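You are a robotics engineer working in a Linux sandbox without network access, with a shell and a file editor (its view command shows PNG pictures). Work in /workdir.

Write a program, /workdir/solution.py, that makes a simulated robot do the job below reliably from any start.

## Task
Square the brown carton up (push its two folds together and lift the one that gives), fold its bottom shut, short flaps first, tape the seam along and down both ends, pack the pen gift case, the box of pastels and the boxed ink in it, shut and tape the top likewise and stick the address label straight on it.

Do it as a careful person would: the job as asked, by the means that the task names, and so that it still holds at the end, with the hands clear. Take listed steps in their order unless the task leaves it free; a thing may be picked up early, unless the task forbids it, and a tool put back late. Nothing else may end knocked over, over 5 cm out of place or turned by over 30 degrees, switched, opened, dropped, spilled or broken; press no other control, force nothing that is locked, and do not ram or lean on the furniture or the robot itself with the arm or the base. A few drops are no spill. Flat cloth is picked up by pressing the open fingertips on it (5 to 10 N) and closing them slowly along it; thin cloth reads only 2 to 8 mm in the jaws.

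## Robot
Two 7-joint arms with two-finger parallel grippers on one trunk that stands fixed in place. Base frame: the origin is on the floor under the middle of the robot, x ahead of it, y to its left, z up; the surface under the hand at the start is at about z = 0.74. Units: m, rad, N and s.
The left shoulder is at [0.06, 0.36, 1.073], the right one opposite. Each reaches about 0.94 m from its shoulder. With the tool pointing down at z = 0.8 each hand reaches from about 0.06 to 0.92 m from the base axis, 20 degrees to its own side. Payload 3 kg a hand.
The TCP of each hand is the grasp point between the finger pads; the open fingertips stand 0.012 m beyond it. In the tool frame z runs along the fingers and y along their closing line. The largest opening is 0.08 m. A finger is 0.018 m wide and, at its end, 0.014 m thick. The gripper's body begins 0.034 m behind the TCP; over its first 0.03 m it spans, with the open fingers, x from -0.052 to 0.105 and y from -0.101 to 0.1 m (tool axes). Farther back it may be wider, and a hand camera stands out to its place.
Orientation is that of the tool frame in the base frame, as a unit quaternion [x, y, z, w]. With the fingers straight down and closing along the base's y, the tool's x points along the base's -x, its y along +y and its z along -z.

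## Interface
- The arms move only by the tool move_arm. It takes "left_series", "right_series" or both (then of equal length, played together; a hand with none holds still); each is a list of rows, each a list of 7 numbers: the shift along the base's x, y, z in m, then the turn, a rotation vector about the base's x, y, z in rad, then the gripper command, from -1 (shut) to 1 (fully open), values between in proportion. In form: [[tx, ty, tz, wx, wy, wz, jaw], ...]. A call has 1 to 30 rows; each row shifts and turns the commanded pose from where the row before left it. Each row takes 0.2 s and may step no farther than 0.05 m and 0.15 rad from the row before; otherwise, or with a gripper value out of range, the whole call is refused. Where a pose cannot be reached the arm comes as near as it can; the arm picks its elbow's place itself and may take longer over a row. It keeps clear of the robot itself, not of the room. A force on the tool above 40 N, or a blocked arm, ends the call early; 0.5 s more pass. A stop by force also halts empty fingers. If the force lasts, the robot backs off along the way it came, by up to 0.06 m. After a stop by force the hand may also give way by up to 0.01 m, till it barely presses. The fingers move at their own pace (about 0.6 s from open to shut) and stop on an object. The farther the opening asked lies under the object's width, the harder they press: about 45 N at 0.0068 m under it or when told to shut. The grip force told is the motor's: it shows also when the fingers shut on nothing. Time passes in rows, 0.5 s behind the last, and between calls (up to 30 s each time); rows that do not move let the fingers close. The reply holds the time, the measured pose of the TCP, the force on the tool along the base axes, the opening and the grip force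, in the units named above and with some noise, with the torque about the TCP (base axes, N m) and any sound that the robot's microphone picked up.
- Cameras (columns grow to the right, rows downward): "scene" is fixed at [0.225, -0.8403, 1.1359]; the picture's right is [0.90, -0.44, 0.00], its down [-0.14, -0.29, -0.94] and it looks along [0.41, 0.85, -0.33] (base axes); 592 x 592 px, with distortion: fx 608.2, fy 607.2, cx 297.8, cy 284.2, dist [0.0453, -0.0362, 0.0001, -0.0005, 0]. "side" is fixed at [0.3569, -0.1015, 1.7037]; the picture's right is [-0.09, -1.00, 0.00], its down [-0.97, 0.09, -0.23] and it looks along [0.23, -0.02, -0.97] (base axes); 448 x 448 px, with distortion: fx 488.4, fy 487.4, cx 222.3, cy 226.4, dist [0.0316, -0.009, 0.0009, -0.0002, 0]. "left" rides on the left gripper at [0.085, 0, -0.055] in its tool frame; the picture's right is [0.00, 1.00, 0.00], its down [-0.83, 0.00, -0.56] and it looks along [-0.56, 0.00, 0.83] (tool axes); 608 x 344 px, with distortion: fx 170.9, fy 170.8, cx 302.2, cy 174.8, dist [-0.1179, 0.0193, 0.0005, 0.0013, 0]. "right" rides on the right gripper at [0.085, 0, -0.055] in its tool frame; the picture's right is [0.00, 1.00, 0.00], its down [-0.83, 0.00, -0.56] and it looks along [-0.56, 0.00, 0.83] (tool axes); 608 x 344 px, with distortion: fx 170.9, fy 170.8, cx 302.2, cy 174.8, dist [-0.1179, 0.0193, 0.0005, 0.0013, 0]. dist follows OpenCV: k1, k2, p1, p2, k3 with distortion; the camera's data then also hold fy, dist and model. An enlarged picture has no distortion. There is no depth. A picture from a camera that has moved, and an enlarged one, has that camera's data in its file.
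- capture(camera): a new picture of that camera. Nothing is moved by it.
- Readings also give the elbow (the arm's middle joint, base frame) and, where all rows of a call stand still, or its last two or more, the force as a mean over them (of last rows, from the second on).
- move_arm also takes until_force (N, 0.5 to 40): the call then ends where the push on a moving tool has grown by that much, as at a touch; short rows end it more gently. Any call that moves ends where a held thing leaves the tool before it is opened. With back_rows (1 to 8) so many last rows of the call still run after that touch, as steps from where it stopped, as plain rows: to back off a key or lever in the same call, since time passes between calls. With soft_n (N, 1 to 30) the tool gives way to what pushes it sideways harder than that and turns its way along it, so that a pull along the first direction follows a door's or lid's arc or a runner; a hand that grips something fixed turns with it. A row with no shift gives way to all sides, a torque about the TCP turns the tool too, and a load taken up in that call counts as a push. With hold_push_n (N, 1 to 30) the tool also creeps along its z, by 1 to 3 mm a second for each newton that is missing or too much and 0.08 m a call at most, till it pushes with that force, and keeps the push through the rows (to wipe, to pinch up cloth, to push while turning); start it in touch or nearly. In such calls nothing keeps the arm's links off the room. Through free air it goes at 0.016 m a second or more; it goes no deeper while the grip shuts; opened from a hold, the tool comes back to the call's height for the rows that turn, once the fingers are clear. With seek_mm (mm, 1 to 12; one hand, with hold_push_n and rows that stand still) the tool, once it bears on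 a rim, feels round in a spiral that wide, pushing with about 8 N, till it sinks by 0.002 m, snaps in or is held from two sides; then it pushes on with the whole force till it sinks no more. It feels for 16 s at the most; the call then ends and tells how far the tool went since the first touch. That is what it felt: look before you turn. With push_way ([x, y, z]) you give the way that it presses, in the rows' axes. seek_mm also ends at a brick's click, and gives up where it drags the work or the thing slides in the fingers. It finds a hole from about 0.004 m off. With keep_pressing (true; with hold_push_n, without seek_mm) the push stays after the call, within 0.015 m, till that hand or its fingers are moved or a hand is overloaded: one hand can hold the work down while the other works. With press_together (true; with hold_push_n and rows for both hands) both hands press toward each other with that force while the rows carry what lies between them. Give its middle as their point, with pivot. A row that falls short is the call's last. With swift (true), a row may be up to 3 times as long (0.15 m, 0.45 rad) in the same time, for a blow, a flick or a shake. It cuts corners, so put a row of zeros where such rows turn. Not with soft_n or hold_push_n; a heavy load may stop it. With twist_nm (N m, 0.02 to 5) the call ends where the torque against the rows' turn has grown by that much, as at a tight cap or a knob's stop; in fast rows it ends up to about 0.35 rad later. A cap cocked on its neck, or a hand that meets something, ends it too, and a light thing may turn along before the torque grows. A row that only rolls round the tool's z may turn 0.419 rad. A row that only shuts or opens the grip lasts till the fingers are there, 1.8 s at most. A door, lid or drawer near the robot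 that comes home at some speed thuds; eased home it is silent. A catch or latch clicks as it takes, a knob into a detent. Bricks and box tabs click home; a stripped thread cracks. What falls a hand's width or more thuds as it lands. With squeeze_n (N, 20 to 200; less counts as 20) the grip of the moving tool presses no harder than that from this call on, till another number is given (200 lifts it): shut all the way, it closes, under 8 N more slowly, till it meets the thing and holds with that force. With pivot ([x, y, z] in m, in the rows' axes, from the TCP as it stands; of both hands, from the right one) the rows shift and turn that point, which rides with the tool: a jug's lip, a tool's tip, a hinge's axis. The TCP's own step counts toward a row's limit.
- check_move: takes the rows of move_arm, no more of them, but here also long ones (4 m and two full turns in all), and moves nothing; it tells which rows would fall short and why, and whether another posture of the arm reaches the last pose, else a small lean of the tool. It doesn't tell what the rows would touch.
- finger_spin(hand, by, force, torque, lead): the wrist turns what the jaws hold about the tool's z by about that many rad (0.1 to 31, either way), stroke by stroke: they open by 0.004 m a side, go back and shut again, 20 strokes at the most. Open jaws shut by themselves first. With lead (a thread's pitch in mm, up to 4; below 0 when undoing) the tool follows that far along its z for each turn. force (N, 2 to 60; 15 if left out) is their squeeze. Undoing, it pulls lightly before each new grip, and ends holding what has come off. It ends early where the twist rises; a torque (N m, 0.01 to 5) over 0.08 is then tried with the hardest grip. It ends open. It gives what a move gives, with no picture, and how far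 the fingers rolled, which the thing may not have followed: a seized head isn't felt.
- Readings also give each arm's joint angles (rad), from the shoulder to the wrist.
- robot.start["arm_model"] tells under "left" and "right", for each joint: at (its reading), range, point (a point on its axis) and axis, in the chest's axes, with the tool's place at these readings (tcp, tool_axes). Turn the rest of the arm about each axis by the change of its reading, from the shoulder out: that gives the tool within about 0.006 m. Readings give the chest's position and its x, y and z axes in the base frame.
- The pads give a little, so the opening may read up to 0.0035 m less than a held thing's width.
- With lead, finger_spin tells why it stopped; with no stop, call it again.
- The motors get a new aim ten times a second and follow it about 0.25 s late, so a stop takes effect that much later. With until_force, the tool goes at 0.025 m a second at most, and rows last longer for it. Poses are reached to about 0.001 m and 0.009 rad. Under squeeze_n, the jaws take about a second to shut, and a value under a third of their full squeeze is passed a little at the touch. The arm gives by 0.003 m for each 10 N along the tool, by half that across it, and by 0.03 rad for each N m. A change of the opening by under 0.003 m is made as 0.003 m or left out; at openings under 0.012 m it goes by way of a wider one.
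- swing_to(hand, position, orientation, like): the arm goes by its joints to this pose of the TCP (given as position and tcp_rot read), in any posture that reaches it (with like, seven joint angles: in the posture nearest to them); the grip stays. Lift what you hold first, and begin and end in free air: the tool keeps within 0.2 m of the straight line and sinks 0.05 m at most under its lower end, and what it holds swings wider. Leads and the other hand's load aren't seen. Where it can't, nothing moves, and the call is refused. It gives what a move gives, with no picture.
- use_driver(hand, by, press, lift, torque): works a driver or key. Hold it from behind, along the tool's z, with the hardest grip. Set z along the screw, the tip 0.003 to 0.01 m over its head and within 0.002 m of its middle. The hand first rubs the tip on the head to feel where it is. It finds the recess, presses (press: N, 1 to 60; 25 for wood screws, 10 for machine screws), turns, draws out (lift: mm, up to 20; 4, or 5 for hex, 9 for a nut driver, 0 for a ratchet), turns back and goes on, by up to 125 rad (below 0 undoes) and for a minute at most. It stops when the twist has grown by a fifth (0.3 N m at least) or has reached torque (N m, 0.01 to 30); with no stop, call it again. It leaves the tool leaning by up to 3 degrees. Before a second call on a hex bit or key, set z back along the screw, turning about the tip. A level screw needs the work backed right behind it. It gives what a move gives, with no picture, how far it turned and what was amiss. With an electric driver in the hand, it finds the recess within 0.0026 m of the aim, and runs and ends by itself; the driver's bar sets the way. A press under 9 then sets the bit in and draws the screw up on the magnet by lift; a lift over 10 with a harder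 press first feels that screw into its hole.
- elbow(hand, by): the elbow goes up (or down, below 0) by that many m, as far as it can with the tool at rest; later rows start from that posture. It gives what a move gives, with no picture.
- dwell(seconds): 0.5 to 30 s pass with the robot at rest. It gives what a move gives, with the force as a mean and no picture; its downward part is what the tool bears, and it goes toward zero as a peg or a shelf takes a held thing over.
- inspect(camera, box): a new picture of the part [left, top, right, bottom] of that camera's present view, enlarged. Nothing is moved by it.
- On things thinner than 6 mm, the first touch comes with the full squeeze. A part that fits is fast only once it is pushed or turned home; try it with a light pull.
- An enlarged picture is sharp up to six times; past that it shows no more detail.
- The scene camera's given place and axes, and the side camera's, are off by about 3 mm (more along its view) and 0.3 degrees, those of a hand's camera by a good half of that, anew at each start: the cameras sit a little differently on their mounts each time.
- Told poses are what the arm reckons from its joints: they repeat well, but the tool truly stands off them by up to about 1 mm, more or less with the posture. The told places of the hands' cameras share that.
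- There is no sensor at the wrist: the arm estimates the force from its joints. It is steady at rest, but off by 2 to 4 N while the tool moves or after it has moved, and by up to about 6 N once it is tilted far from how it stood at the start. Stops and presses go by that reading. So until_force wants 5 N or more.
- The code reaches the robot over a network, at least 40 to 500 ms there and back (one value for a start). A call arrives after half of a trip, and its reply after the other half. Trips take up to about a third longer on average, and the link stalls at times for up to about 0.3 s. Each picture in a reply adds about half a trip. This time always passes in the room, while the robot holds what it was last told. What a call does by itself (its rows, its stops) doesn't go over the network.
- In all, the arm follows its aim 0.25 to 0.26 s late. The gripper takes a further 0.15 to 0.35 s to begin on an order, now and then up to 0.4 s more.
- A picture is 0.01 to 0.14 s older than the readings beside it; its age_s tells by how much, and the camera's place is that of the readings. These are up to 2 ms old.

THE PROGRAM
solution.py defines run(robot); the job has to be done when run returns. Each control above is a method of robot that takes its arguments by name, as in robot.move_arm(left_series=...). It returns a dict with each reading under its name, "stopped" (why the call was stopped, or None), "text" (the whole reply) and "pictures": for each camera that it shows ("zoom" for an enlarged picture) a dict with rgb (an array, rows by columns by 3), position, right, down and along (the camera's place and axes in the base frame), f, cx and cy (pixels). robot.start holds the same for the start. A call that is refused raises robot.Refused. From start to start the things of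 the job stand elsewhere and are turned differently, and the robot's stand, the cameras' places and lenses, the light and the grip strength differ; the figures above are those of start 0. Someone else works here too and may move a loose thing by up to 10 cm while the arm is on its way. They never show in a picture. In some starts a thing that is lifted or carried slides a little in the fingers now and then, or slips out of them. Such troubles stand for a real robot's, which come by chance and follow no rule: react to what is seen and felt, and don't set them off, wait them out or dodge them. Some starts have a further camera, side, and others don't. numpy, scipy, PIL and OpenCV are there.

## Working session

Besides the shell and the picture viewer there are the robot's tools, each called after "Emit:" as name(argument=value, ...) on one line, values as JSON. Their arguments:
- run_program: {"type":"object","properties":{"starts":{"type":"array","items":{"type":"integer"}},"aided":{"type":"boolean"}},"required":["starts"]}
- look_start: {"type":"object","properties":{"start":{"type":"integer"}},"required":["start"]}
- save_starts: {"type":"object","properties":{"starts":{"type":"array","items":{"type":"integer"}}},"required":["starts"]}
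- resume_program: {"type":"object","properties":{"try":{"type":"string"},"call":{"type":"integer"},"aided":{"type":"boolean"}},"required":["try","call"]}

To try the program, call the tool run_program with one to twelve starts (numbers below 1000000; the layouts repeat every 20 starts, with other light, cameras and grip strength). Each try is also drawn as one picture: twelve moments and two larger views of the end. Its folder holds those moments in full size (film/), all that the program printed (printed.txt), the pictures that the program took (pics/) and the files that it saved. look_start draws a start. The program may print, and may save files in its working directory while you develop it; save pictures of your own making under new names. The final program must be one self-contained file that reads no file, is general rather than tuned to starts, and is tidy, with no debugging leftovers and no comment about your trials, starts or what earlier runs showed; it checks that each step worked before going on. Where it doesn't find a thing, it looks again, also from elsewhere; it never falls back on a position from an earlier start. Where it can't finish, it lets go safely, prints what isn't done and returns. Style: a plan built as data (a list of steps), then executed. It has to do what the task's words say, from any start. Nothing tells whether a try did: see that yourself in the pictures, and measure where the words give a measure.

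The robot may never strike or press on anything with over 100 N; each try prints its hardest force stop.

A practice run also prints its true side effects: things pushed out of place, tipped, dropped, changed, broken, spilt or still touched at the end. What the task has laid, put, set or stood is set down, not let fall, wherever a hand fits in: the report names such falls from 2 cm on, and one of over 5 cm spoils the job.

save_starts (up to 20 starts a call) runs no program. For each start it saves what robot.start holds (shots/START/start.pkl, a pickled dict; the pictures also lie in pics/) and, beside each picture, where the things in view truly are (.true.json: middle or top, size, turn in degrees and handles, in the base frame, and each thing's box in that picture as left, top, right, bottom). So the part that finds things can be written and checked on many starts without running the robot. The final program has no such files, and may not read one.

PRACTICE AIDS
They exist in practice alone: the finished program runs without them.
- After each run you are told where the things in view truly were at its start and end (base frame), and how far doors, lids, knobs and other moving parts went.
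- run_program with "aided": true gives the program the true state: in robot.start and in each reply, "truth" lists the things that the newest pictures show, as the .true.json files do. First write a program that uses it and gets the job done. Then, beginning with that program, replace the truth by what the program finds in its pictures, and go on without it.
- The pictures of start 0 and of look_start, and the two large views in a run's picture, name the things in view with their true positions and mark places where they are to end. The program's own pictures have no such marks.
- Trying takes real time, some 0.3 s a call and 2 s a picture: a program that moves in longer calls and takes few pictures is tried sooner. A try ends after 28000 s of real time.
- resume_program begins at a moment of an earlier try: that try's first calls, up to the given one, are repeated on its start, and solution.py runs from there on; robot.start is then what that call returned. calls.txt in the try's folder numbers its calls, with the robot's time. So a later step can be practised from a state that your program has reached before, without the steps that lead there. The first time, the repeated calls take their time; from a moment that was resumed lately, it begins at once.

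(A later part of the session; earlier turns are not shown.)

```bash
cd /workdir; ls; ls dev; wc -l dev/*.py; cat dev/lib.py
```

```text
dev
pics
runs
shots
solution.py
start0
tmp
__pycache__
arm.py
lay.py
lib.py
ortho.py
see
st.py
tile.py
   47 dev/arm.py
   26 dev/lay.py
   95 dev/lib.py
   24 dev/ortho.py
  233 dev/st.py
   17 dev/tile.py
  442 total
import numpy as np, json, time, cv2
from PIL import Image
from scipy.spatial.transform import Rotation as Rot
from ortho import project, ortho
np.set_printoptions(precision=4,suppress=True,linewidth=200)
rad=np.radians; deg=np.degrees
X,Y,Z=np.eye(3)
def rv(axis,a): return Rot.from_rotvec(np.asarray(axis,float)/np.linalg.norm(axis)*rad(a)).as_matrix()
DOWN=np.diag([-1.,1,-1])
def tool(z,x):
    z=np.asarray(z,float); z=z/np.linalg.norm(z); x=np.asarray(x,float); x=x-z*(x@z); x/=np.linalg.norm(x)
    return np.stack([x,np.cross(z,x),z],1)
def down(yaw): return rv(Z,yaw)@DOWN
def V(*a): return np.array(a,float)
def jaw(w): return float(np.clip(w/0.04-1,-1,1))
class Abort(Exception): pass
class Bot:
    def __init__(s,robot):
        s.r=robot; s.log=open('log.txt','w'); s.n=0; s.last=robot.start; s.truth={}
        s.note(robot.start)
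        if 'left_position' not in robot.start: s.note(robot.dwell(seconds=0.5))
        s.cmd={h:s.pose(h) for h in ('left','right')}
        s.w={h:(s.last[h+'_opening'] if s.last[h+'_grasp_force']<5 else 0.0) for h in ('left','right')}
    def p(s,*a): print(*a,file=s.log,flush=True)
    def note(s,r):
        if 'left_position' in r: s.last=r
        s.fresh=set()
        for t in r.get('truth') or []: s.truth[t['name'].replace('brown carton ','')]=t; s.fresh.add(t['name'].replace('brown carton ',''))
        return r
    def pose(s,h): return np.array(s.last[h+'_position']), Rot.from_quat(s.last[h+'_tcp_rot']).as_matrix()
    def force(s,h): return np.array(s.last[h+'_contact_force'])
    def go(s,left=None,right=None,v=0.03,w=0.12,tag='',sync=False,**kw):
        """left/right: list of (p,R,width); None keeps the value"""
        ways={h:(x if isinstance(x,list) else [x]) for h,x in (('left',left),('right',right)) if x is not None}
        for h in ways:
            if sync: s.cmd[h]=s.pose(h)
        cur={h:s.cmd[h]+(s.w[h],) for h in ways}; rows={h:[] for h in ways}; poses={h:[] for h in ways}
        for i in range(max(len(x) for x in ways.values())):
            seg={}; n=1
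            for h,x in ways.items():
                g=x[min(i,len(x)-1)]; g=tuple(g)+(None,)*(3-len(g)); g=tuple(c if a is None else a for a,c in zip(g,cur[h]))
                d=np.asarray(g[0])-cur[h][0]; a=Rot.from_matrix(g[1]@cur[h][1].T).as_rotvec()
                n=max(n,int(np.ceil(np.linalg.norm(d)/v-1e-6)),int(np.ceil(np.linalg.norm(a)/w-1e-6))); seg[h]=(d,a,g)
            for h,(d,a,g) in seg.items():
                for k in range(1,n+1):
                    rows[h].append([*map(float,d/n),*map(float,a/n),jaw(g[2])])
                    poses[h].append((cur[h][0]+d*k/n,Rot.from_rotvec(a*k/n).as_matrix()@cur[h][1],g[2]))
                cur[h]=(np.asarray(g[0],float),g[1],g[2])
        N=len(next(iter(rows.values())))
        for i in range(0,N,30):
            r=s.note(s.r.move_arm(**{h+'_series':x[i:i+30] for h,x in rows.items()},**kw))
            for h in ways:
                g=poses[h][min(i+29,N-1)]; s.cmd[h]=g[:2]; s.w[h]=g[2]
            if r['stopped'] or 'hold_push_n' in kw or 'soft_n' in kw:
                for h in ways: s.cmd[h]=s.pose(h)
            if r['stopped']: break
        s.show(tag,ways)
        if r['stopped'] and 'limit' in r['stopped']: raise Abort
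        return r
    def show(s,tag,hands=('left','right')):
        r=s.last; o=f"[{r['time_s']:.0f}] {tag}"
        for h in hands:
            p,R=s.pose(h); e=p-s.cmd[h][0]; ea=deg(Rot.from_matrix(R@s.cmd[h][1].T).magnitude())
            I=lambda a:','.join(str(int(round(x))) for x in a); o+=f" |{h[0].upper()} {I(p*1000)} e{I(e*1000)} {ea:.0f}d F{I(s.force(h))}"+(f" o{r[h+'_opening']*1000:.1f}/{r[h+'_grasp_force']:.0f}" if r[h+'_grasp_force']>4 else '')
        if r['stopped']: o+=' STOP '+str(r['stopped']).replace('the force on the tool','F').replace('stopped in ','')[:48]
        for k in r:
            if 'sound' in k or 'hear' in k: o+=f' {k}:{r[k]}'
        s.p(o)
    def grip(s,h,w,n=4,**kw):
        r=s.note(s.r.move_arm(**{h+'_series':[[0,0,0,0,0,0,jaw(w)]]*n},**kw)); s.w[h]=w; s.show('grip',[h]); return r
    def wait(s,t=0.5): s.note(s.r.dwell(seconds=t))
    def snap(s,name,cam='scene',at=None,size=0.5):
        if at is None:
            r=s.note(s.r.capture(camera=cam)); p=r['pictures'][cam]
        else:
            c=s.cam(cam); uv,z=project(c,at); h=size*c['f']/z/2; H,W=c['rgb'].shape[:2]; h=min(h,min(H,W)/2-1)
            u=np.clip(uv[0],h,W-h); v=np.clip(uv[1],h,H-h)
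            r=s.note(s.r.inspect(camera=cam,box=[int(u-h),int(v-h),int(u+h),int(v+h)])); p=r['pictures']['zoom']
        s.n+=1; f=f's{s.n:02d}_{name}'; Image.fromarray(p['rgb']).save(f+'.png')
        json.dump({k:(v.tolist() if hasattr(v,'tolist') else v) for k,v in p.items() if k!='rgb'},open(f+'.json','w'))
        return p
    def cam(s,cam):
        if not hasattr(s,'cams'): s.cams=dict(s.r.start.get('pictures') or {})
        if cam not in s.cams or cam in('left','right'): s.cams[cam]=s.note(s.r.capture(camera=cam))['pictures'][cam]
        return s.cams[cam]
    def carton(s,tag=''):
        T=s.truth; c=T.get('brown carton'); o=f'   carton {tag}: '
        if c: o+=f"{c['centre']} yaw {c['yaw']} tilt {c['tilt']}{'' if 'brown carton' in s.fresh else '(old)'} |"
        for n in sorted(T):
            if 'now' in T[n] and n in s.fresh and (abs(T[n]['now'])>1.5 or 'wall' in n) and n not in('back wall',): o+=' '+''.join(w[0] for w in n.split()).upper()+f"={T[n]['now']:.0f}"
        s.p(o)
def Gf(gx,gy): gx=np.array(gx,float); gy=np.array(gy,float); return np.stack([gx,gy,np.cross(gx,gy)],1)
ROLLER=V(0.234,-0.037,0)
def gun_true(b):
    g=b.truth['blue tape gun']; return V(*g['handles'][0]), g
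```

```bash
cd /workdir; cat dev/st.py; cat solution.py
```

```text
from lib import *
from scipy.optimize import least_squares
TZ=0.74; TB=0.0032
class Box:
    def __init__(s,M,R,th): s.M=M; s.R=R; s.th=th; s.a,s.b,s.c=R.T
    def __repr__(s): return f"M{s.M.round(3)} a{s.a.round(2)} b{s.b.round(2)} th{s.th:.1f}"
def boxfit(b):
    T={n:t for n,t in b.truth.items() if n in b.fresh}
    def model(x,R0):
        R=Rot.from_rotvec(x[3:6]).as_matrix()@R0; th=x[6]; e=V(np.cos(th),np.sin(th),0); n=V(np.sin(th),-np.cos(th),0); r=[]
        W={'front':(-0.07*e,-Y),'back':(0.07*e,Y),'left':(-0.105*X,-n),'right':(0.105*X,n)}
        for w,(p,o) in W.items():
            k='brown carton' if w=='front' else w+' wall'
            if k in T: r+=list(x[:3]+R@(p+o*0.0016)-T[k]['centre'])
            if k in T and 'now' in T[k]: r.append(0.1*(th-rad(T[k]['now'] if w!='back' else 180-T[k]['now'])))
            for end,sg in(('top',-1),('bottom',1)):
                k=f'{w} {end} flap'
                if k in T:
                    f=rad(T[k]['now']); h=0.048 if w in('front','back') else 0.0445
                    r+=list(x[:3]+R@(p+o*0.0016+Z*sg*h)-T[k]['pivot'])
                    r+=list(0.5*(x[:3]+R@(p+o*0.0016+Z*sg*h+0.035*(Z*sg*np.cos(f)-o*np.sin(f)))-T[k]['centre']))
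        return np.array(r+[1e-6*x[6]]*7)
    best=None
    for R0 in Rot.create_group('O').as_matrix():
        o=least_squares(model,[.5,-.3,.8,0,0,0,1.5],args=(R0,),max_nfev=30)
        if 0<o.x[6]<3.14 and(best is None or o.cost<best[0]): best=(o.cost,o.x,R0)
        if best and best[0]<2e-5: break
    c,x,R0=best; B=Box(x[:3],Rot.from_rotvec(x[3:6]).as_matrix()@R0,deg(x[6])); b.p('   box',B,f'{c:.0e}'); return B
def at(p,R,q,w=None): return (np.asarray(p)-R@V(*q),R,w)
def flat(b):
    c=b.truth['brown carton']; a=rad(c['yaw']); u=V(np.cos(a),np.sin(a),0); A=V(*c['centre'])-0.105*u; A[2]=TZ; return A,u,np.cross(Z,u)
def drag(b,A1,yaw):
    A,u,v=flat(b); u1=V(np.cos(rad(yaw)),np.sin(rad(yaw)),0)
    P=A+0.175*u; P1=V(A1[0],A1[1],TZ)+0.175*u1; R=tool(-Z,-v); R1=tool(-Z,-np.cross(Z,u1))
    b.go(right=[(P+0.12*Z,R,0.08),(P+0.03*Z,)],tag='over')
    b.go(right=(P+0.01*Z,),v=0.004,until_force=7,tag='touch'); z=b.cmd['right'][0][2]-0.001
    P[2]=P1[2]=z
    b.go(right=[(P,),((P+P1)/2,Rot.from_matrix([R,R1]).mean().as_matrix())],v=0.006,w=0.04,tag='drag'); b.carton()
    b.go(right=(P1,R1),v=0.006,w=0.04,tag='drag')
    b.go(right=(P1+0.1*Z,),tag='up'); b.carton()
def snap_open(b):
    A,u,v=flat(b)
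    RL=rv(v,-9)@tool(-Z,-u); RR=rv(v,-10)@tool(-Z,u); tip=(0,0,0.012)
    pL=at(A-0.016*u+0.004*Z,RL,tip)[0]; pR=at(A+0.366*u+0.0035*Z,RR,tip)[0]
    b.go(left=(pL+V(0,0,.12),RL,0.05),right=(pR+V(0,0,.12),RR,0.05))
    b.go(left=(pL+0.002*Z,),right=(pR,),v=0.02)
    b.go(left=(pL-0.01*Z,),v=0.002,until_force=6)
    b.go(left=(b.cmd['left'][0]+0.014*u,),right=(pR-0.014*u,),v=0.003,tag='in')
    p0=b.cmd['right'][0].copy(); arc=lambda th:p0+0.14*((np.cos(rad(th))-1)*u+(np.sin(rad(th))-np.sin(rad(2)))*Z)
    b.go(right=(arc(12),),v=0.002,tag='up'); b.carton()
    b.go(left=(b.cmd['left'][0]-0.005*u,),right=(arc(12)+0.005*u,),v=0.003,tag='ease'); b.carton()
    b.go(right=[(arc(t)+0.005*u,) for t in(18,24,30,35)],v=0.008,tag='arc'); b.carton()
    b.go(right=[(arc(t)+0.009*u,) for t in(28,22,15)]+[(arc(15)+0.03*u,)],v=0.008,tag='rel'); b.carton()
def overbend(b,thmax=147):
    A,u,v=flat(b); th0=11
    q=(-0.0105,0,-0.018); lean=lambda t:np.interp(t,[40,85],[10,35]); RR=lambda l:rv(v,-l)@tool(-Z,u)
    Cf=lambda uA,th:A+(uA+0.21+0.14*np.cos(rad(th)))*u+(2*TB+0.14*np.sin(rad(th)))*Z
    def corner(uA,th,du=0,dz=0): return at(Cf(uA,th)+du*u+dz*Z,RR(lean(th)),q)
    b.go(right=[corner(0,th0,0.02,0.01),corner(0,th0,0.008)],v=0.01,tag='seat')
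    b.go(right=corner(0,th0,-0.02),v=0.003,until_force=7,tag='seat'); b.carton()
    d=(b.cmd['right'][0]-corner(0,th0)[0])@u; b.p('d',d); A=A+d*u
    pL,RL=b.cmd['left']; LQ=(-0.008,0,0.009); tipL=pL+RL@V(*LQ)
    b.go(right=corner(0,th0,-0.006),v=0.003,tag='load')
    sh=lambda t:np.interp(t,[44,64],[0,0.11])
    left=lambda t:at(tipL+sh(t)*u+np.interp(t,[32,44,60,76],[0,0.003,0.004,0.012])*Z,rv(v,-np.interp(t,[44,60,76],[9,14,34]))@tool(-Z,-u),LQ)
    for ths in((15,20,26,32),(38,44,50),(56,60,64,70),(76,81,86)):
        b.go(right=[corner(sh(t),t,-0.005) for t in ths],left=[left(t) for t in ths],v=0.01,tag=f'to{ths[-1]}'); b.carton()
    u0=sh(86); KQ=(-0.052,0,-0.05)
    k=b.cmd['right'][0]+b.cmd['right'][1]@V(*KQ)-Cf(u0,86); b.p('k',k@u,k[2])
    def cube(th,dz): return at(Cf(u0,th)+(k@u+0.003)*u+dz*Z,RR(np.interp(th,[104,135],[35,56])),KQ)
    b.go(right=cube(86,-0.005),v=0.003,tag='press'); b.carton()
    b.go(left=[(b.cmd['left'][0]-0.015*u+0.01*Z,),(b.cmd['left'][0]-0.04*u+0.12*Z,),(b.cmd['left'][0]-0.2*u+0.2*Z,)],v=0.02,tag='left off'); b.show('',['right']); b.carton()
    for ths in((92,98,104),(110,116,122)):
        b.go(right=[cube(t,np.interp(t,[97,115],[-0.005,-0.001])) for t in ths],v=0.008,w=0.06,tag=f'to{ths[-1]}'); b.carton()
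    stop(b,u)
def stop(b,u,hold=0):
    e=lambda t:0.14*(np.cos(rad(t))*u+np.sin(rad(t))*Z)
    p=b.cmd['right'][0]-e(125)
    b.go(right=[(p+e(t),) for t in(130,135,140,145)],v=0.003,until_force=10,tag='stop'); b.carton()
    if hold: b.wait(hold)
    p=b.cmd['right'][0]-e(135); b.p('cube z',(b.cmd['right'][0]+b.cmd['right'][1]@V(-0.052,0,-0.05))[2]-TZ-2*TB-0.099)
    for ths in((130,124,118),(112,106,100),(95,90)):
        b.go(right=[(p+e(t)-0.001*Z,) for t in ths],v=0.008,tag=f'back{ths[-1]}'); b.carton()
    b.go(right=(b.cmd['right'][0]+0.01*Z,),v=0.003,tag='lift'); b.carton()
    b.go(right=[(b.cmd['right'][0]+0.02*Z+0.01*u,),(b.cmd['right'][0]+0.08*Z+0.1*u,tool(-Z,u))],v=0.02,tag='off'); b.carton()
TQ=(-0.0075,0,0.0105)
def wallpose(P,n,d,t=40,w=0.05):
    R=tool(-(n*np.cos(rad(t))+d*np.sin(rad(t))),n*np.sin(rad(t))-d*np.cos(rad(t))); return at(P,R,TQ,w)
def gauge(b):
    B=boxfit(b); u=B.a*np.sign(-B.a[1]); M=B.M.copy(); M[2]=TZ
    if abs(B.th-90)>20: raise Abort
    def P(g,up=0): return dict(left=wallpose(M-(0.1082+g)*u+(0.13+up)*Z,-u,Z,45),right=wallpose(M+(0.1082+g)*u+(0.045+up)*Z,u,Z,45))
    b.go(**P(0.05,0.12),tag='gauge'); b.go(**P(0.025),v=0.012); b.go(**P(0.0),v=0.003,tag='gauged'); b.carton()
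    b.go(**P(0.02),v=0.01); b.go(**P(0.04,0.08)); b.carton()
def flip(b,phi,off,sgn=-1,pre=0.005,to=None):
    """quarter turn about the long axis; sgn -1: the near side goes up"""
    B=boxfit(b); u=B.a*np.sign(-B.a[1]); u[2]=0; u/=np.linalg.norm(u); v=np.cross(Z,u); M=B.M
    half=lambda w:max(abs(w@B.b)*0.0732,0)+(0.118 if w@B.c<0 or not b.shut else 0.052)*abs(w@B.c)
    d0=rv(u,-sgn*phi)@Z
    def P(g,ang=0,M1=M):
        Q=rv(u,sgn*ang); return {h:wallpose(M1+Q@(off[0]*v+off[1]*Z)+s*(0.1082+g)*u,s*u,Q@d0) for h,s in(('left',-1),('right',1))}
    b.go(**P(0.03,0,M+0.08*Z),tag='near'); b.go(**P(0.012),v=0.01)
    b.go(**P(-0.01),v=0.002,until_force=6,tag='clamp')
    g=np.mean([(b.cmd[h][0]-P(0)[h][0])@u*s for h,s in(('left',-1),('right',1))]); b.p('g',g); g-=pre
    b.go(**P(g),v=0.002,tag='hold'); b.carton()
    b.snap('clamp',at=M+0.05*Z,size=0.6)
    def lift(ang):
        Q=rv(u,sgn*ang); dn=Q.T@(-Z); return V(M[0],M[1],TZ+half(dn))
    b.go(**P(g,0,M+0.02*Z),v=0.005,tag='lift'); boxfit(b)
    if to is not None:
        M=V(to[0],to[1],M[2]); b.go(**P(g,0,M+0.02*Z),v=0.01,tag='shift'); boxfit(b)
    for a0 in(0,30,60):
        ways=[P(g,a,lift(a)+0.015*Z) for a in np.arange(5,31,5)+a0]
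        b.go(left=[x['left'] for x in ways],right=[x['right'] for x in ways],v=0.02,w=0.11,tag='turn'); B1=boxfit(b)
        if abs(B1.M[2]-lift(a0+30)[2]-0.015)>0.02: raise Abort
    b.go(**P(g,90,lift(90)+0.0005*Z),v=0.004,tag='down'); b.carton()
    b.snap('down',at=M+0.05*Z,size=0.6)
    b.go(**P(0.02,90,lift(90)),v=0.005,tag='open'); b.go(**P(0.05,90,lift(90)+0.1*Z),tag='up'); b.carton(); boxfit(b)

def guard(f):
    def run(robot):
        b=Bot(robot); b.cam('scene'); b.shut=False
        try: f(b)
        except Exception as e: b.p('ABORT',__import__('traceback').format_exc()[-500:] if not isinstance(e,Abort) else ''); b.snap('abort',at=V(0.5,-0.3,0.85),size=0.7)
    return run
def wp(P,n,d,t,w=0.05):
    """tips on a wall with outward normal n, the hand raised by t toward d, camera on the d side"""
    c,s=np.cos(rad(t)),np.sin(rad(t)); R=tool(-(n*c+d*s),-n*s+d*c); return at(P,R,(0.008,0,0.0115),w)
def flip2(b,off,roll0,shut=0,sgn=-1,N=7,to=None,t=0,w=0.025):
    """off: clamp axis (v,z) from the middle; roll0: camera's angle from up, + toward far"""
    B=boxfit(b); u=B.a*np.sign(-B.a[1]); u[2]=0; u/=np.linalg.norm(u); v=np.cross(Z,u); M=B.M
    half=lambda w:abs(w@B.b)*0.0732+(0.118 if w@B.c<0 or not shut else 0.052)*abs(w@B.c)
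    d0=rv(u,-roll0)@Z
    def P(gl,gr,ang=0,M1=M):
        Q=rv(u,sgn*ang); A=M1+Q@(off[0]*v+off[1]*Z)
        return dict(left=wallpose(A-(0.1082+gl)*u,-u,Z,42,0.0),right=at(A+(0.1082+gr)*u,tool(-u,Q@d0),(0,0,0.012),w))
    b.go(**P(0.03,0.03,0,M+0.12*Z),tag='near'); b.go(**P(0.012,0.012),v=0.015)
    b.go(**P(-0.01,-0.01),v=0.002,until_force=6,tag='clamp')
    gl,gr=[(b.cmd[h][0]-P(0,0)[h][0])@u*s for h,s in(('left',-1),('right',1))]; b.p('g',gl,gr); gl-=0.00045*N; gr-=0.00045*N
    b.go(**P(gl,gr),v=0.002,tag='hold')
    lift=lambda ang:V(M[0],M[1],TZ+half(rv(u,sgn*ang).T@(-Z)))
    b.go(**P(gl,gr,0,M+0.02*Z),v=0.005,tag='lift'); b.cam('left'); boxfit(b)
    if to is not None:
        M=V(to[0],to[1],M[2]); b.go(**P(gl,gr,0,M+0.02*Z),v=0.01,tag='shift')
    for a0 in(0,45):
        ways=[P(gl,gr,a,lift(a)+0.02*Z) for a in np.arange(5,46,5)+a0]
        b.go(left=[x['left'] for x in ways],right=[x['right'] for x in ways],v=0.02,w=0.11,tag='turn'); b.snap('turn',at=M+0.05*Z,size=0.6); B1=boxfit(b)
        if abs(B1.M[2]-lift(a0+45)[2]-0.02)>0.02: raise Abort
    b.go(**P(gl,gr,90,lift(90)),v=0.004,tag='down')
    b.go(**P(0.02,0.02,90,lift(90)),v=0.005,tag='open'); b.go(**P(0.05,0.05,90,lift(90)+0.15*Z),tag='up'); b.snap('down',at=M+0.05*Z,size=0.6); boxfit(b)
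from arm import Arm, arms
ARMS=arms(15)
def swing(b,h,pose,seed):
    p,R=pose[:2]; q,e,m=ARMS[h].ik(p,R,seed); b.p('swing',h,q.round(2),f'{e:.3f} {m:.2f}')
    b.note(b.r.swing_to(hand=h,position=[float(x) for x in p],orientation=[float(x) for x in Rot.from_matrix(R).as_quat()],like=[float(x) for x in q]))
    b.cmd[h]=b.pose(h); b.p('   got',np.round(b.last[h+'_joint angles'],2),b.last['stopped'])
def joints(b): b.p('   q',*[np.round(b.last[h+'_joint angles'],2) for h in('left','right')])
QL=V(0.69,0.81,0.1,1.92,2.27,1.24,0.27); QR=V(-0.3,0.4,-0.5,2.2,1.2,1.7,0.3)
def flip3(b,off,roll0,shut=0,sgn=-1,N=6,to=None,t=0,w=0.03,enter=False):
    B=boxfit(b); u=B.a*np.sign(-B.a[1]); u[2]=0; u/=np.linalg.norm(u); v=np.cross(Z,u); M=B.M
    half=lambda w:abs(w@B.b)*0.0732+(0.118 if w@B.c<0 or not shut else 0.052)*abs(w@B.c)
    d0=rv(u,-roll0)@Z
    def P(g,ang=0,M1=M):
        Q=rv(u,sgn*ang); A=M1+Q@(off[0]*v+off[1]*Z)
        return {h:wp(A+s*(0.1082+g)*u,s*u,Q@d0,t,w) for h,s in(('left',-1),('right',1))}
    if enter:
        top=P(0.04,0,V(M[0],M[1],0.98)); swing(b,'left',top['left'],QL); swing(b,'right',top['right'],QR)
    b.go(**P(0.03,0,M+0.12*Z),tag='near'); b.go(**P(0.012),v=0.015); joints(b)
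    b.go(**P(-0.01),v=0.002,until_force=6,tag='clamp')
    g=np.mean([(b.cmd[h][0]-P(0)[h][0])@u*s for h,s in(('left',-1),('right',1))]); b.p('g',g); g-=0.00045*N
    b.go(**P(g),v=0.002,tag='hold')
    lift=lambda ang:V(M[0],M[1],TZ+half(rv(u,sgn*ang).T@(-Z)))
    b.go(**P(g,0,M+0.02*Z),v=0.005,tag='lift'); b.cam('left'); boxfit(b)
    if to is not None:
        M=V(to[0],to[1],M[2]); b.go(**P(g,0,M+0.02*Z),v=0.01,tag='shift')
    for a0 in(0,45):
        ways=[P(g,a,lift(a)+0.02*Z) for a in np.arange(5,46,5)+a0]
        b.go(left=[x['left'] for x in ways],right=[x['right'] for x in ways],v=0.02,w=0.11,tag='turn'); b.snap('turn',at=M+0.05*Z,size=0.6); B1=boxfit(b)
        if abs(B1.M[2]-lift(a0+45)[2]-0.02)>0.02: raise Abort
    b.go(**P(g,90,lift(90)),v=0.004,tag='down'); joints(b)
    b.go(**P(0.02,90,lift(90)),v=0.005,tag='open'); b.go(**P(0.05,90,lift(90)+0.15*Z),tag='up'); b.snap('down',at=M+0.05*Z,size=0.6); boxfit(b)
QDL=V(0.9,0.6,0,1.6,0,1.0,0.9); QDR=V(0,0,0,2.2,0,1.0,0)
def upframe(b):
    B=boxfit(b); u=B.a*np.sign(-B.a[1]); u[2]=0; u/=np.linalg.norm(u); return B.M,u,np.cross(Z,u)
def shortp(M,u,v,phi,r=None,dv=-0.035,up=0):
    r=r or np.interp(phi,[0,90,135],[0.06,0.047,0.038]); c,s=np.cos(rad(phi)),np.sin(rad(phi)); out={}
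    for h,sg in(('left',-1),('right',1)):
        P=M+sg*0.1066*u+0.0445*Z+r*(c*Z-sg*s*u)+0.0096*(sg*c*u+s*Z)+dv*v+up*Z
        out[h]=(P+sg*0.047*u+0.005*Z,tool(-Z,-v),0.08)
    return out
def both(ps): return {h:[p[h] for p in ps] for h in ps[0]}
def longp(M,u,v,phi,up=0,lam=25,du=0.055,r=0.055):
    c,s=np.cos(rad(phi)),np.sin(rad(phi)); out={}
    tau=np.interp(phi,[40,65],[18,0]); w=np.interp(phi,[35,60,90],[0.08,0.052,0.036])
    for h,sg in(('left',-1),('right',1)):
        P=M+sg*du*u+sg*(0.0716-r*s+0.0016*c)*v+(0.048+r*c+0.0016*s+up)*Z
        R=rv(u,-sg*tau)@rv(v,sg*lam)@tool(-Z,sg*u); y=np.sign(R[:,1]@v)*sg
        out[h]=at(P,R,(0,y*w/2,0.0115),w)
    return out
def longq(M,u,v,phi,up=0,du=0.04,lam=(20,25)):
    c,s=np.cos(rad(phi)),np.sin(rad(phi)); out={}; r=np.interp(phi,[0,90],[0.056,0.044])
    for h,sg,l in(('left',-1,lam[0]),('right',1,lam[1])):
        P=M+sg*du*u+sg*(0.0716-r*s+0.0076*c)*v+(0.048+r*c+0.0076*s+up)*Z
        out[h]=at(P,rv(u,-sg*l)@tool(-Z,sg*v),(-0.003,0,0.0055),0.08)
    return out
def holdp(M,u,v,phi,U=-0.06,up=0,lam=8,r=0.052):
    c,s=np.cos(rad(phi)),np.sin(rad(phi)); w=2*(0.0716-r*s+0.0016*c)
    return at(M+U*u+(0.048+r*c+0.0016*s+up)*Z,rv(v,-lam)@tool(-Z,-u),(0,0,0.012),min(w,0.08))
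def ingun(al,cam=1,gx=0.055,gz=0.003):
    """tool pose in the gun's frame; cam +1: camera toward the roll"""
    s,c=np.sin(rad(al)),np.cos(rad(al)); return V(gx,0,gz),tool(V(s,0,-c),cam*V(c,0,s))
def gunpose(r,T,psi,G):
    s,c=np.sin(rad(psi)),np.cos(rad(psi)); Rg=Gf(-(s*T+c*Z),-(c*T-s*Z)); return r+Rg@(G[0]-ROLLER),Rg@G[1]
def tapeway(C,T,top):
    P=lambda a,z:V(C[0],C[1],top)+a*T+z*Z
    return [(P(-0.12,-0.055),-50),(P(-0.12,0),-45),(P(-0.108,0.012),-25),(P(0,0.012),-20),(P(0.108,0.012),10),(P(0.12,0),40),(P(0.12,-0.055),55),(P(0.12,-0.055),30)]
def takegun(b,G,pre=True):
    b.cam('right'); b.truth.setdefault('blue tape gun',__import__('lay').things(15)['blue tape gun'])
    if pre: b.go(right=(b.cmd['right'][0]+0.03*Z-0.08*Y,))
    for k in range(3):
        o,g=gun_true(b); Rg=rv(Z,g['yaw']); p=o+Rg@G[0]; R=Rg@G[1]; b.p('gun',o,g['yaw'])
        b.go(right=[(p+(0.2 if k==0 else 0.08)*Z,R,0.06),(p-0.06*R[:,2],)],tag='gun'); b.go(right=(p,),v=0.01); b.grip('right',0,n=6)
        if b.go(right=(p+0.05*Z,),v=0.01)['stopped']: b.cam('right'); continue
        b.go(right=(p+0.25*Z,),tag='lifted'); return
def hops(b,h,pose,seed,zmin=0.95,step=0.7):
    a=ARMS[h]; q1,e,m=a.ik(*pose[:2],seed); q0=np.array(b.last[h+'_joint angles']); n=int(np.abs(q1-q0).max()/step)+1
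    for k in range(1,n):
        q=q0+(q1-q0)*k/n; p,R=a.fk(q)[:2]; p[2]=max(p[2],zmin); b.p('via',p.round(2))
        try: swing(b,h,(p,R),q)
        except b.r.Refused: b.p('refused')
    swing(b,h,pose,q1)
def lookp(c,E,tilt=35):
    d=E-c; d[2]=0; d/=np.linalg.norm(d); R=tool(-Z+np.tan(rad(tilt))*d,-d); return (c-R@V(0.085,0,-0.055),R)
import sys; sys.path.insert(0,'/workdir/dev')
from st import *
@guard
def run(b):
    M0=V(0.459,-0.32,0.859); a0=-89.4
    def fr(M,a): u=V(np.cos(rad(a)),np.sin(rad(a)),0); return M,u,np.cross(Z,u)
    b.go(right=(V(.5,-.62,1.05),DOWN),left=(None,))
    M1=V(0.47,-0.24,0.859)
    b.go(left=holdp(*fr(M0,a0),90,up=-0.005),v=0.003,tag='press')
    b.go(left=holdp(*fr(M1,a0),90,up=-0.005),v=0.006,tag='drag'); b.cam('left'); boxfit(b)
    for phi in(75,55): b.go(left=holdp(*fr(M1,a0),phi),v=0.01)
    b.go(left=[holdp(*fr(M1,a0),55,up=0.015),holdp(*fr(M1,a0),55,U=0.03,up=0.015)]); b.cam('left'); b.carton()
    b.go(left=[holdp(*fr(M1,a0),p,U=0.03) for p in(55,65,75,85)]+[holdp(*fr(M1,a0),90,U=0.03,up=-0.005)],v=0.006,tag='hold'); b.cam('left'); b.carton()
    for a in(-105,-120,-150):
        b.go(left=holdp(*fr(M1+(V(.01,.02,0) if a==-150 else 0),a),90,U=0.03,up=-0.005),v=0.004,w=0.05,tag=f'turn{a}'); b.cam('left'); boxfit(b)
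    b.snap('turned',at=M1,size=0.5)
```

```bash
cd /workdir; ls runs | tail -30; ls runs/034*; cat dev/arm.py dev/see dev/ortho.py dev/lay.py; for r in 034 036; do cat runs/${r}*/solution.py 2>/dev/null | head -40; done
```

```text
026_start15
027_start15
028_start15
029_start15
030_start15
031_start15
032_start15
033_start15
034_start15
035_start15
036_start15
037_start15
038_start15
039_start15
040_start15
041_start15
042_start15
043_start15
044_start15
045_start15
046_start15
047_start15
048_start15
049_start15
050_start15
051_start15
052_start15
053_start15
054_start15
055_start15
calls.txt
film
film.png
log.txt
pics
printed.txt
s01_max.json
s01_max.png
solution.py
import numpy as np, pickle
from scipy.spatial.transform import Rotation as Rot
def rod(a,t):
    K=np.array([[0,-a[2],a[1]],[a[2],0,-a[0]],[-a[1],a[0],0]]); return np.eye(3)+np.sin(t)*K+(1-np.cos(t))*K@K
class Arm:
    def __init__(s,m,chest):
        s.q0=np.array(m['at']); s.lim=np.array(m['range']); s.pt=np.array(m['point'])+chest; s.ax=np.array(m['axis']); s.ax/=np.linalg.norm(s.ax,axis=1)[:,None]
        s.tcp=np.array(m['tcp'])+chest; s.R0=Rot.from_matrix(np.array(m['tool_axes']).T).as_matrix()
    def fk(s,q):
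        R=np.eye(3); t=np.zeros(3); P=[];A=[]
        for i in range(7):
            P.append(R@s.pt[i]+t); A.append(R@s.ax[i]); Ri=rod(s.ax[i],q[i]-s.q0[i])
            t=R@(s.pt[i]-Ri@s.pt[i])+t; R=R@Ri
        return R@s.tcp+t,R@s.R0,np.array(P),np.array(A)
    def ik(s,p,R,q,n=60,rest=None):
        q=np.array(q,float); mid=s.lim.mean(1); half=(s.lim[:,1]-s.lim[:,0])/2
        for it in range(n):
            x,Rx,P,A=s.fk(q); e=np.r_[p-x,0.3*Rot.from_matrix(R@Rx.T).as_rotvec()]
            J=np.vstack([np.cross(A,x-P).T,0.3*A.T]); Jp=J.T@np.linalg.inv(J@J.T+1e-4*np.eye(6))
            u=(q-mid)/half; g=-0.6*u**7/half
            g[2]-=0.03*q[2]
            dq=Jp@e+(np.eye(7)-Jp@J)@g*(it<n-6); dq*=min(1,0.3/np.abs(dq).max())
            q=np.clip(q+dq,s.lim[:,0],s.lim[:,1])
            if np.abs(dq).max()<2e-3 and np.linalg.norm(e)<1e-3: break
        x,Rx,P,A=s.fk(q); err=np.linalg.norm(np.r_[p-x,0.3*Rot.from_matrix(R@Rx.T).as_rotvec()])
        return q,err,np.minimum(q-s.lim[:,0],s.lim[:,1]-q).min()
    def track(s,q,poses):
        out=[]
        for p,R in poses:
            x,Rx,_,_=s.fk(q); a=Rot.from_matrix(R@Rx.T).as_rotvec(); n=int(max(np.linalg.norm(p-x)/0.06,np.linalg.norm(a)/0.25))+1
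            worst=9
            for k in range(1,n+1):
                q,e,m=s.ik(x+(p-x)*k/n,Rot.from_rotvec(a*k/n).as_matrix()@Rx,q,25 if k<n else 60); worst=min(worst,m)
            out.append((q,e,worst))
        return out
def arms(start=0):
    d=pickle.load(open(f'/workdir/shots/{start}/start.pkl','rb'))
    return {h:Arm(d['arm_model'][h],np.array(d['chest position'])) for h in('left','right')}
def balls(a,q):
    p,R,P,A=a.fk(q); out=[]
    foot=lambda i,x:P[i]+A[i]*((x-P[i])@A[i])
    S=P[1]; E=foot(3,S); W=foot(5,E); J=foot(6,W)
    def seg(u,v,r,n): out.extend([np.r_[u+(v-u)*t,r] for t in np.linspace(0,1,n)])
    seg(S,E,.065,6); seg(E,W,.06,8); seg(W,J,.055,3); seg(J+0.03*-R[:,2],p-0.12*R[:,2],.047,4)
    seg(p-0.07*R[:,2]-0.075*R[:,1],p-0.07*R[:,2]+0.075*R[:,1],.035,5); out.append(np.r_[p+R@[.093,0,-.072],.022]); out.append(np.r_[p,.02])
    return np.array(out)
def gap(b1,b2): return (np.linalg.norm(b1[:,None,:3]-b2[None,:,:3],axis=-1)-b1[:,None,3]-b2[None,:,3]).min()
#!/bin/bash
# see [cols] [scale] [run]
R=${3:-$(ls -d /workdir/runs/* | tail -1)}
echo $R; cut -c1-260 $R/log.txt; grep -A12 Traceback $R/printed.txt
ls $R/s[0-9]*.png >/dev/null 2>&1 && python3 /workdir/dev/tile.py /workdir/tmp/v.png ${1:-4} ${2:-0.75} $R/s[0-9]*.png
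import json, numpy as np, cv2
from PIL import Image
def load(f):
    c=json.load(open(f[:-4]+'.json')); c={k:(np.array(v) if isinstance(v,list) else v) for k,v in c.items()}
    c['rgb']=np.array(Image.open(f).convert('RGB')); return c
def project(c,P):
    d=np.asarray(P,float)-c['position']; z=d@c['along']; x=d@c['right']/z; y=d@c['down']/z
    if 'dist' in c:
        k1,k2,p1,p2,k3=c['dist']; r=x*x+y*y; g=1+k1*r+k2*r*r+k3*r**3
        x,y=x*g+2*p1*x*y+p2*(r+2*x*x), y*g+p1*(r+2*y*y)+2*p2*x*y
    return np.stack([c['cx']+c['f']*x, c['cy']+c.get('fy',c['f'])*y],-1), z
def ortho(c,o,ex,ey,xr,yr,res,grid=0.01):
    xs=np.arange(xr[0],xr[1],res); ys=np.arange(yr[1],yr[0],-res)
    X,Y=np.meshgrid(xs,ys); P=np.array(o)+X[...,None]*np.array(ex)+Y[...,None]*np.array(ey)
    uv,z=project(c,P); uv[z<=0]=-10
    im=cv2.remap(c['rgb'],uv[...,0].astype('f4'),uv[...,1].astype('f4'),cv2.INTER_CUBIC)
    if grid:
        for gx in np.arange(np.ceil(xr[0]/grid),xr[1]/grid):
            for gy in np.arange(np.ceil(yr[0]/grid),yr[1]/grid):
                u=int(round((gx*grid-xr[0])/res)); v=int(round((yr[1]-gy*grid)/res))
                big=gx%5==0 and gy%5==0
                cv2.circle(im,(u,v),2 if big else 1,(255,0,0) if big else (255,255,0),-1)
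                if big: cv2.putText(im,f'{gx*grid*1000:.0f},{gy*grid*1000:.0f}',(u+3,v-3),0,0.35,(255,0,255),1)
    return im
import json,glob,numpy as np,cv2,sys
sys.path.insert(0,'/workdir/dev')
from ortho import load,project
def things(s):
    T={}
    for f in glob.glob(f'/workdir/shots/{s}/pics/*.true.json'):
        for t in json.load(open(f))['things']: T[t['name']]=t
    return T
if __name__=='__main__':
    tiles=[]
    res=0.004
    xs=np.arange(1.1,0.15,-res); ys=np.arange(0.55,-0.95,-res)
    Xg,Yg=np.meshgrid(xs,ys,indexing='ij'); P=np.stack([Xg,Yg,0*Xg+0.74],-1)
    for s in range(20):
        im=np.zeros(P.shape,'u1'); best=np.zeros(P.shape[:2])-9
        for n in('left','right'):
            c=load(f'/workdir/shots/{s}/pics/000_{n}.png'); uv,z=project(c,P); d=P-c['position']; r=np.hypot(d@c['right'],d@c['down'])/z
            ok=(z>0)&(r<2.3)&(uv[...,0]>0)&(uv[...,0]<607)&(uv[...,1]>0)&(uv[...,1]<343); sc=np.where(ok,-np.linalg.norm(d,axis=-1),-9)
            w=cv2.remap(c['rgb'],uv[...,0].astype('f4'),uv[...,1].astype('f4'),cv2.INTER_LINEAR); m=sc>best; im[m]=w[m]; best[m]=sc[m]
        im=np.ascontiguousarray(im)
        px=lambda p:(int((0.55-p[1])/res),int((1.1-p[0])/res))
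        for x in(0.3,0.5,0.7,0.9):
            for y in(-0.8,-0.6,-0.4,-0.2,0,0.2,0.4): cv2.circle(im,px((x,y)),2 if (x,y)!=(0.5,0) else 4,(255,255,0),-1)
        cv2.putText(im,str(s),(3,15),0,0.6,(255,255,255),2)
        tiles.append(im)
    out=np.vstack([np.hstack(tiles[i:i+4]) for i in range(0,20,4)]); cv2.imwrite('/workdir/tmp/v.png',out[...,::-1]); print(out.shape)
import sys; sys.path.insert(0,'/workdir/dev')
from st import *
@guard
def run(b):
    M,u,v=upframe(b); P=lambda *a,**k:shortp(M,u,v,*a,**k)
    def push(a0,a1,tag='',**k): b.go(**both([P(a) for a in np.linspace(a0,a1,int(abs(a1-a0)/9)+2)]),v=0.01,tag=tag+f' to{a1}',**k); b.carton()
    push(0,135); b.wait(15); push(135,50,'held')
    for i in range(3): b.go(**both([P(a) for a in(70,90,110,125,135,125,110,90,70,50)]),v=0.01)
    b.carton()
    push(50,135)
    b.go(**both([P(a) for a in(140,145,150,155,160)]),v=0.002,until_force=10,tag='more'); b.carton(); b.snap('max',at=M+0.08*Z,size=0.4); b.carton()
    push(135,40)
import sys; sys.path.insert(0,'/workdir/dev')
from st import *
@guard
def run(b):
    M,u,v=upframe(b); P=lambda *a,**k:longq(M,u,v,*a,**k)
    b.go(**shortp(M,u,v,0,up=0.06))
    top=P(-15,up=0.06,du=0.15); p,R,w=top['right']
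    b.go(left=top['left'],right=[(p,rv(Z,-90)@R,w),top['right']],tag='over'); joints(b)
    b.go(**P(-15,up=0.04)); b.go(**P(-15),v=0.01,tag='beside'); joints(b)
    for a0,a1 in((-5,30),(35,60),(65,90)):
        b.go(**both([P(a) for a in np.arange(a0,a1+1,5)]),v=0.006,w=0.05,tag=f'to{a1}'); b.carton()
    b.snap('shut',at=M+0.08*Z,size=0.5); joints(b); b.wait(8)
    b.go(**both([P(a) for a in np.arange(80,29,-10)]+[P(20,up=0.06),P(0,up=0.08,du=0.15)]),v=0.015,tag='off'); b.carton()
    M,u,v=upframe(b); H=lambda *a,**k:holdp(M,u,v,*a,**k)
    b.go(left=[H(40,up=0.05),H(40,up=0.01)],tag='above')
    b.go(left=[H(a) for a in np.arange(45,91,5)],v=0.004,tag='hold'); b.snap('hold',at=M+0.08*Z,size=0.5); b.carton()
    b.go(left=H(90,up=-0.002),tag='more'); b.carton()
    b.go(left=H(90,up=-0.005),tag='more'); b.carton()
```

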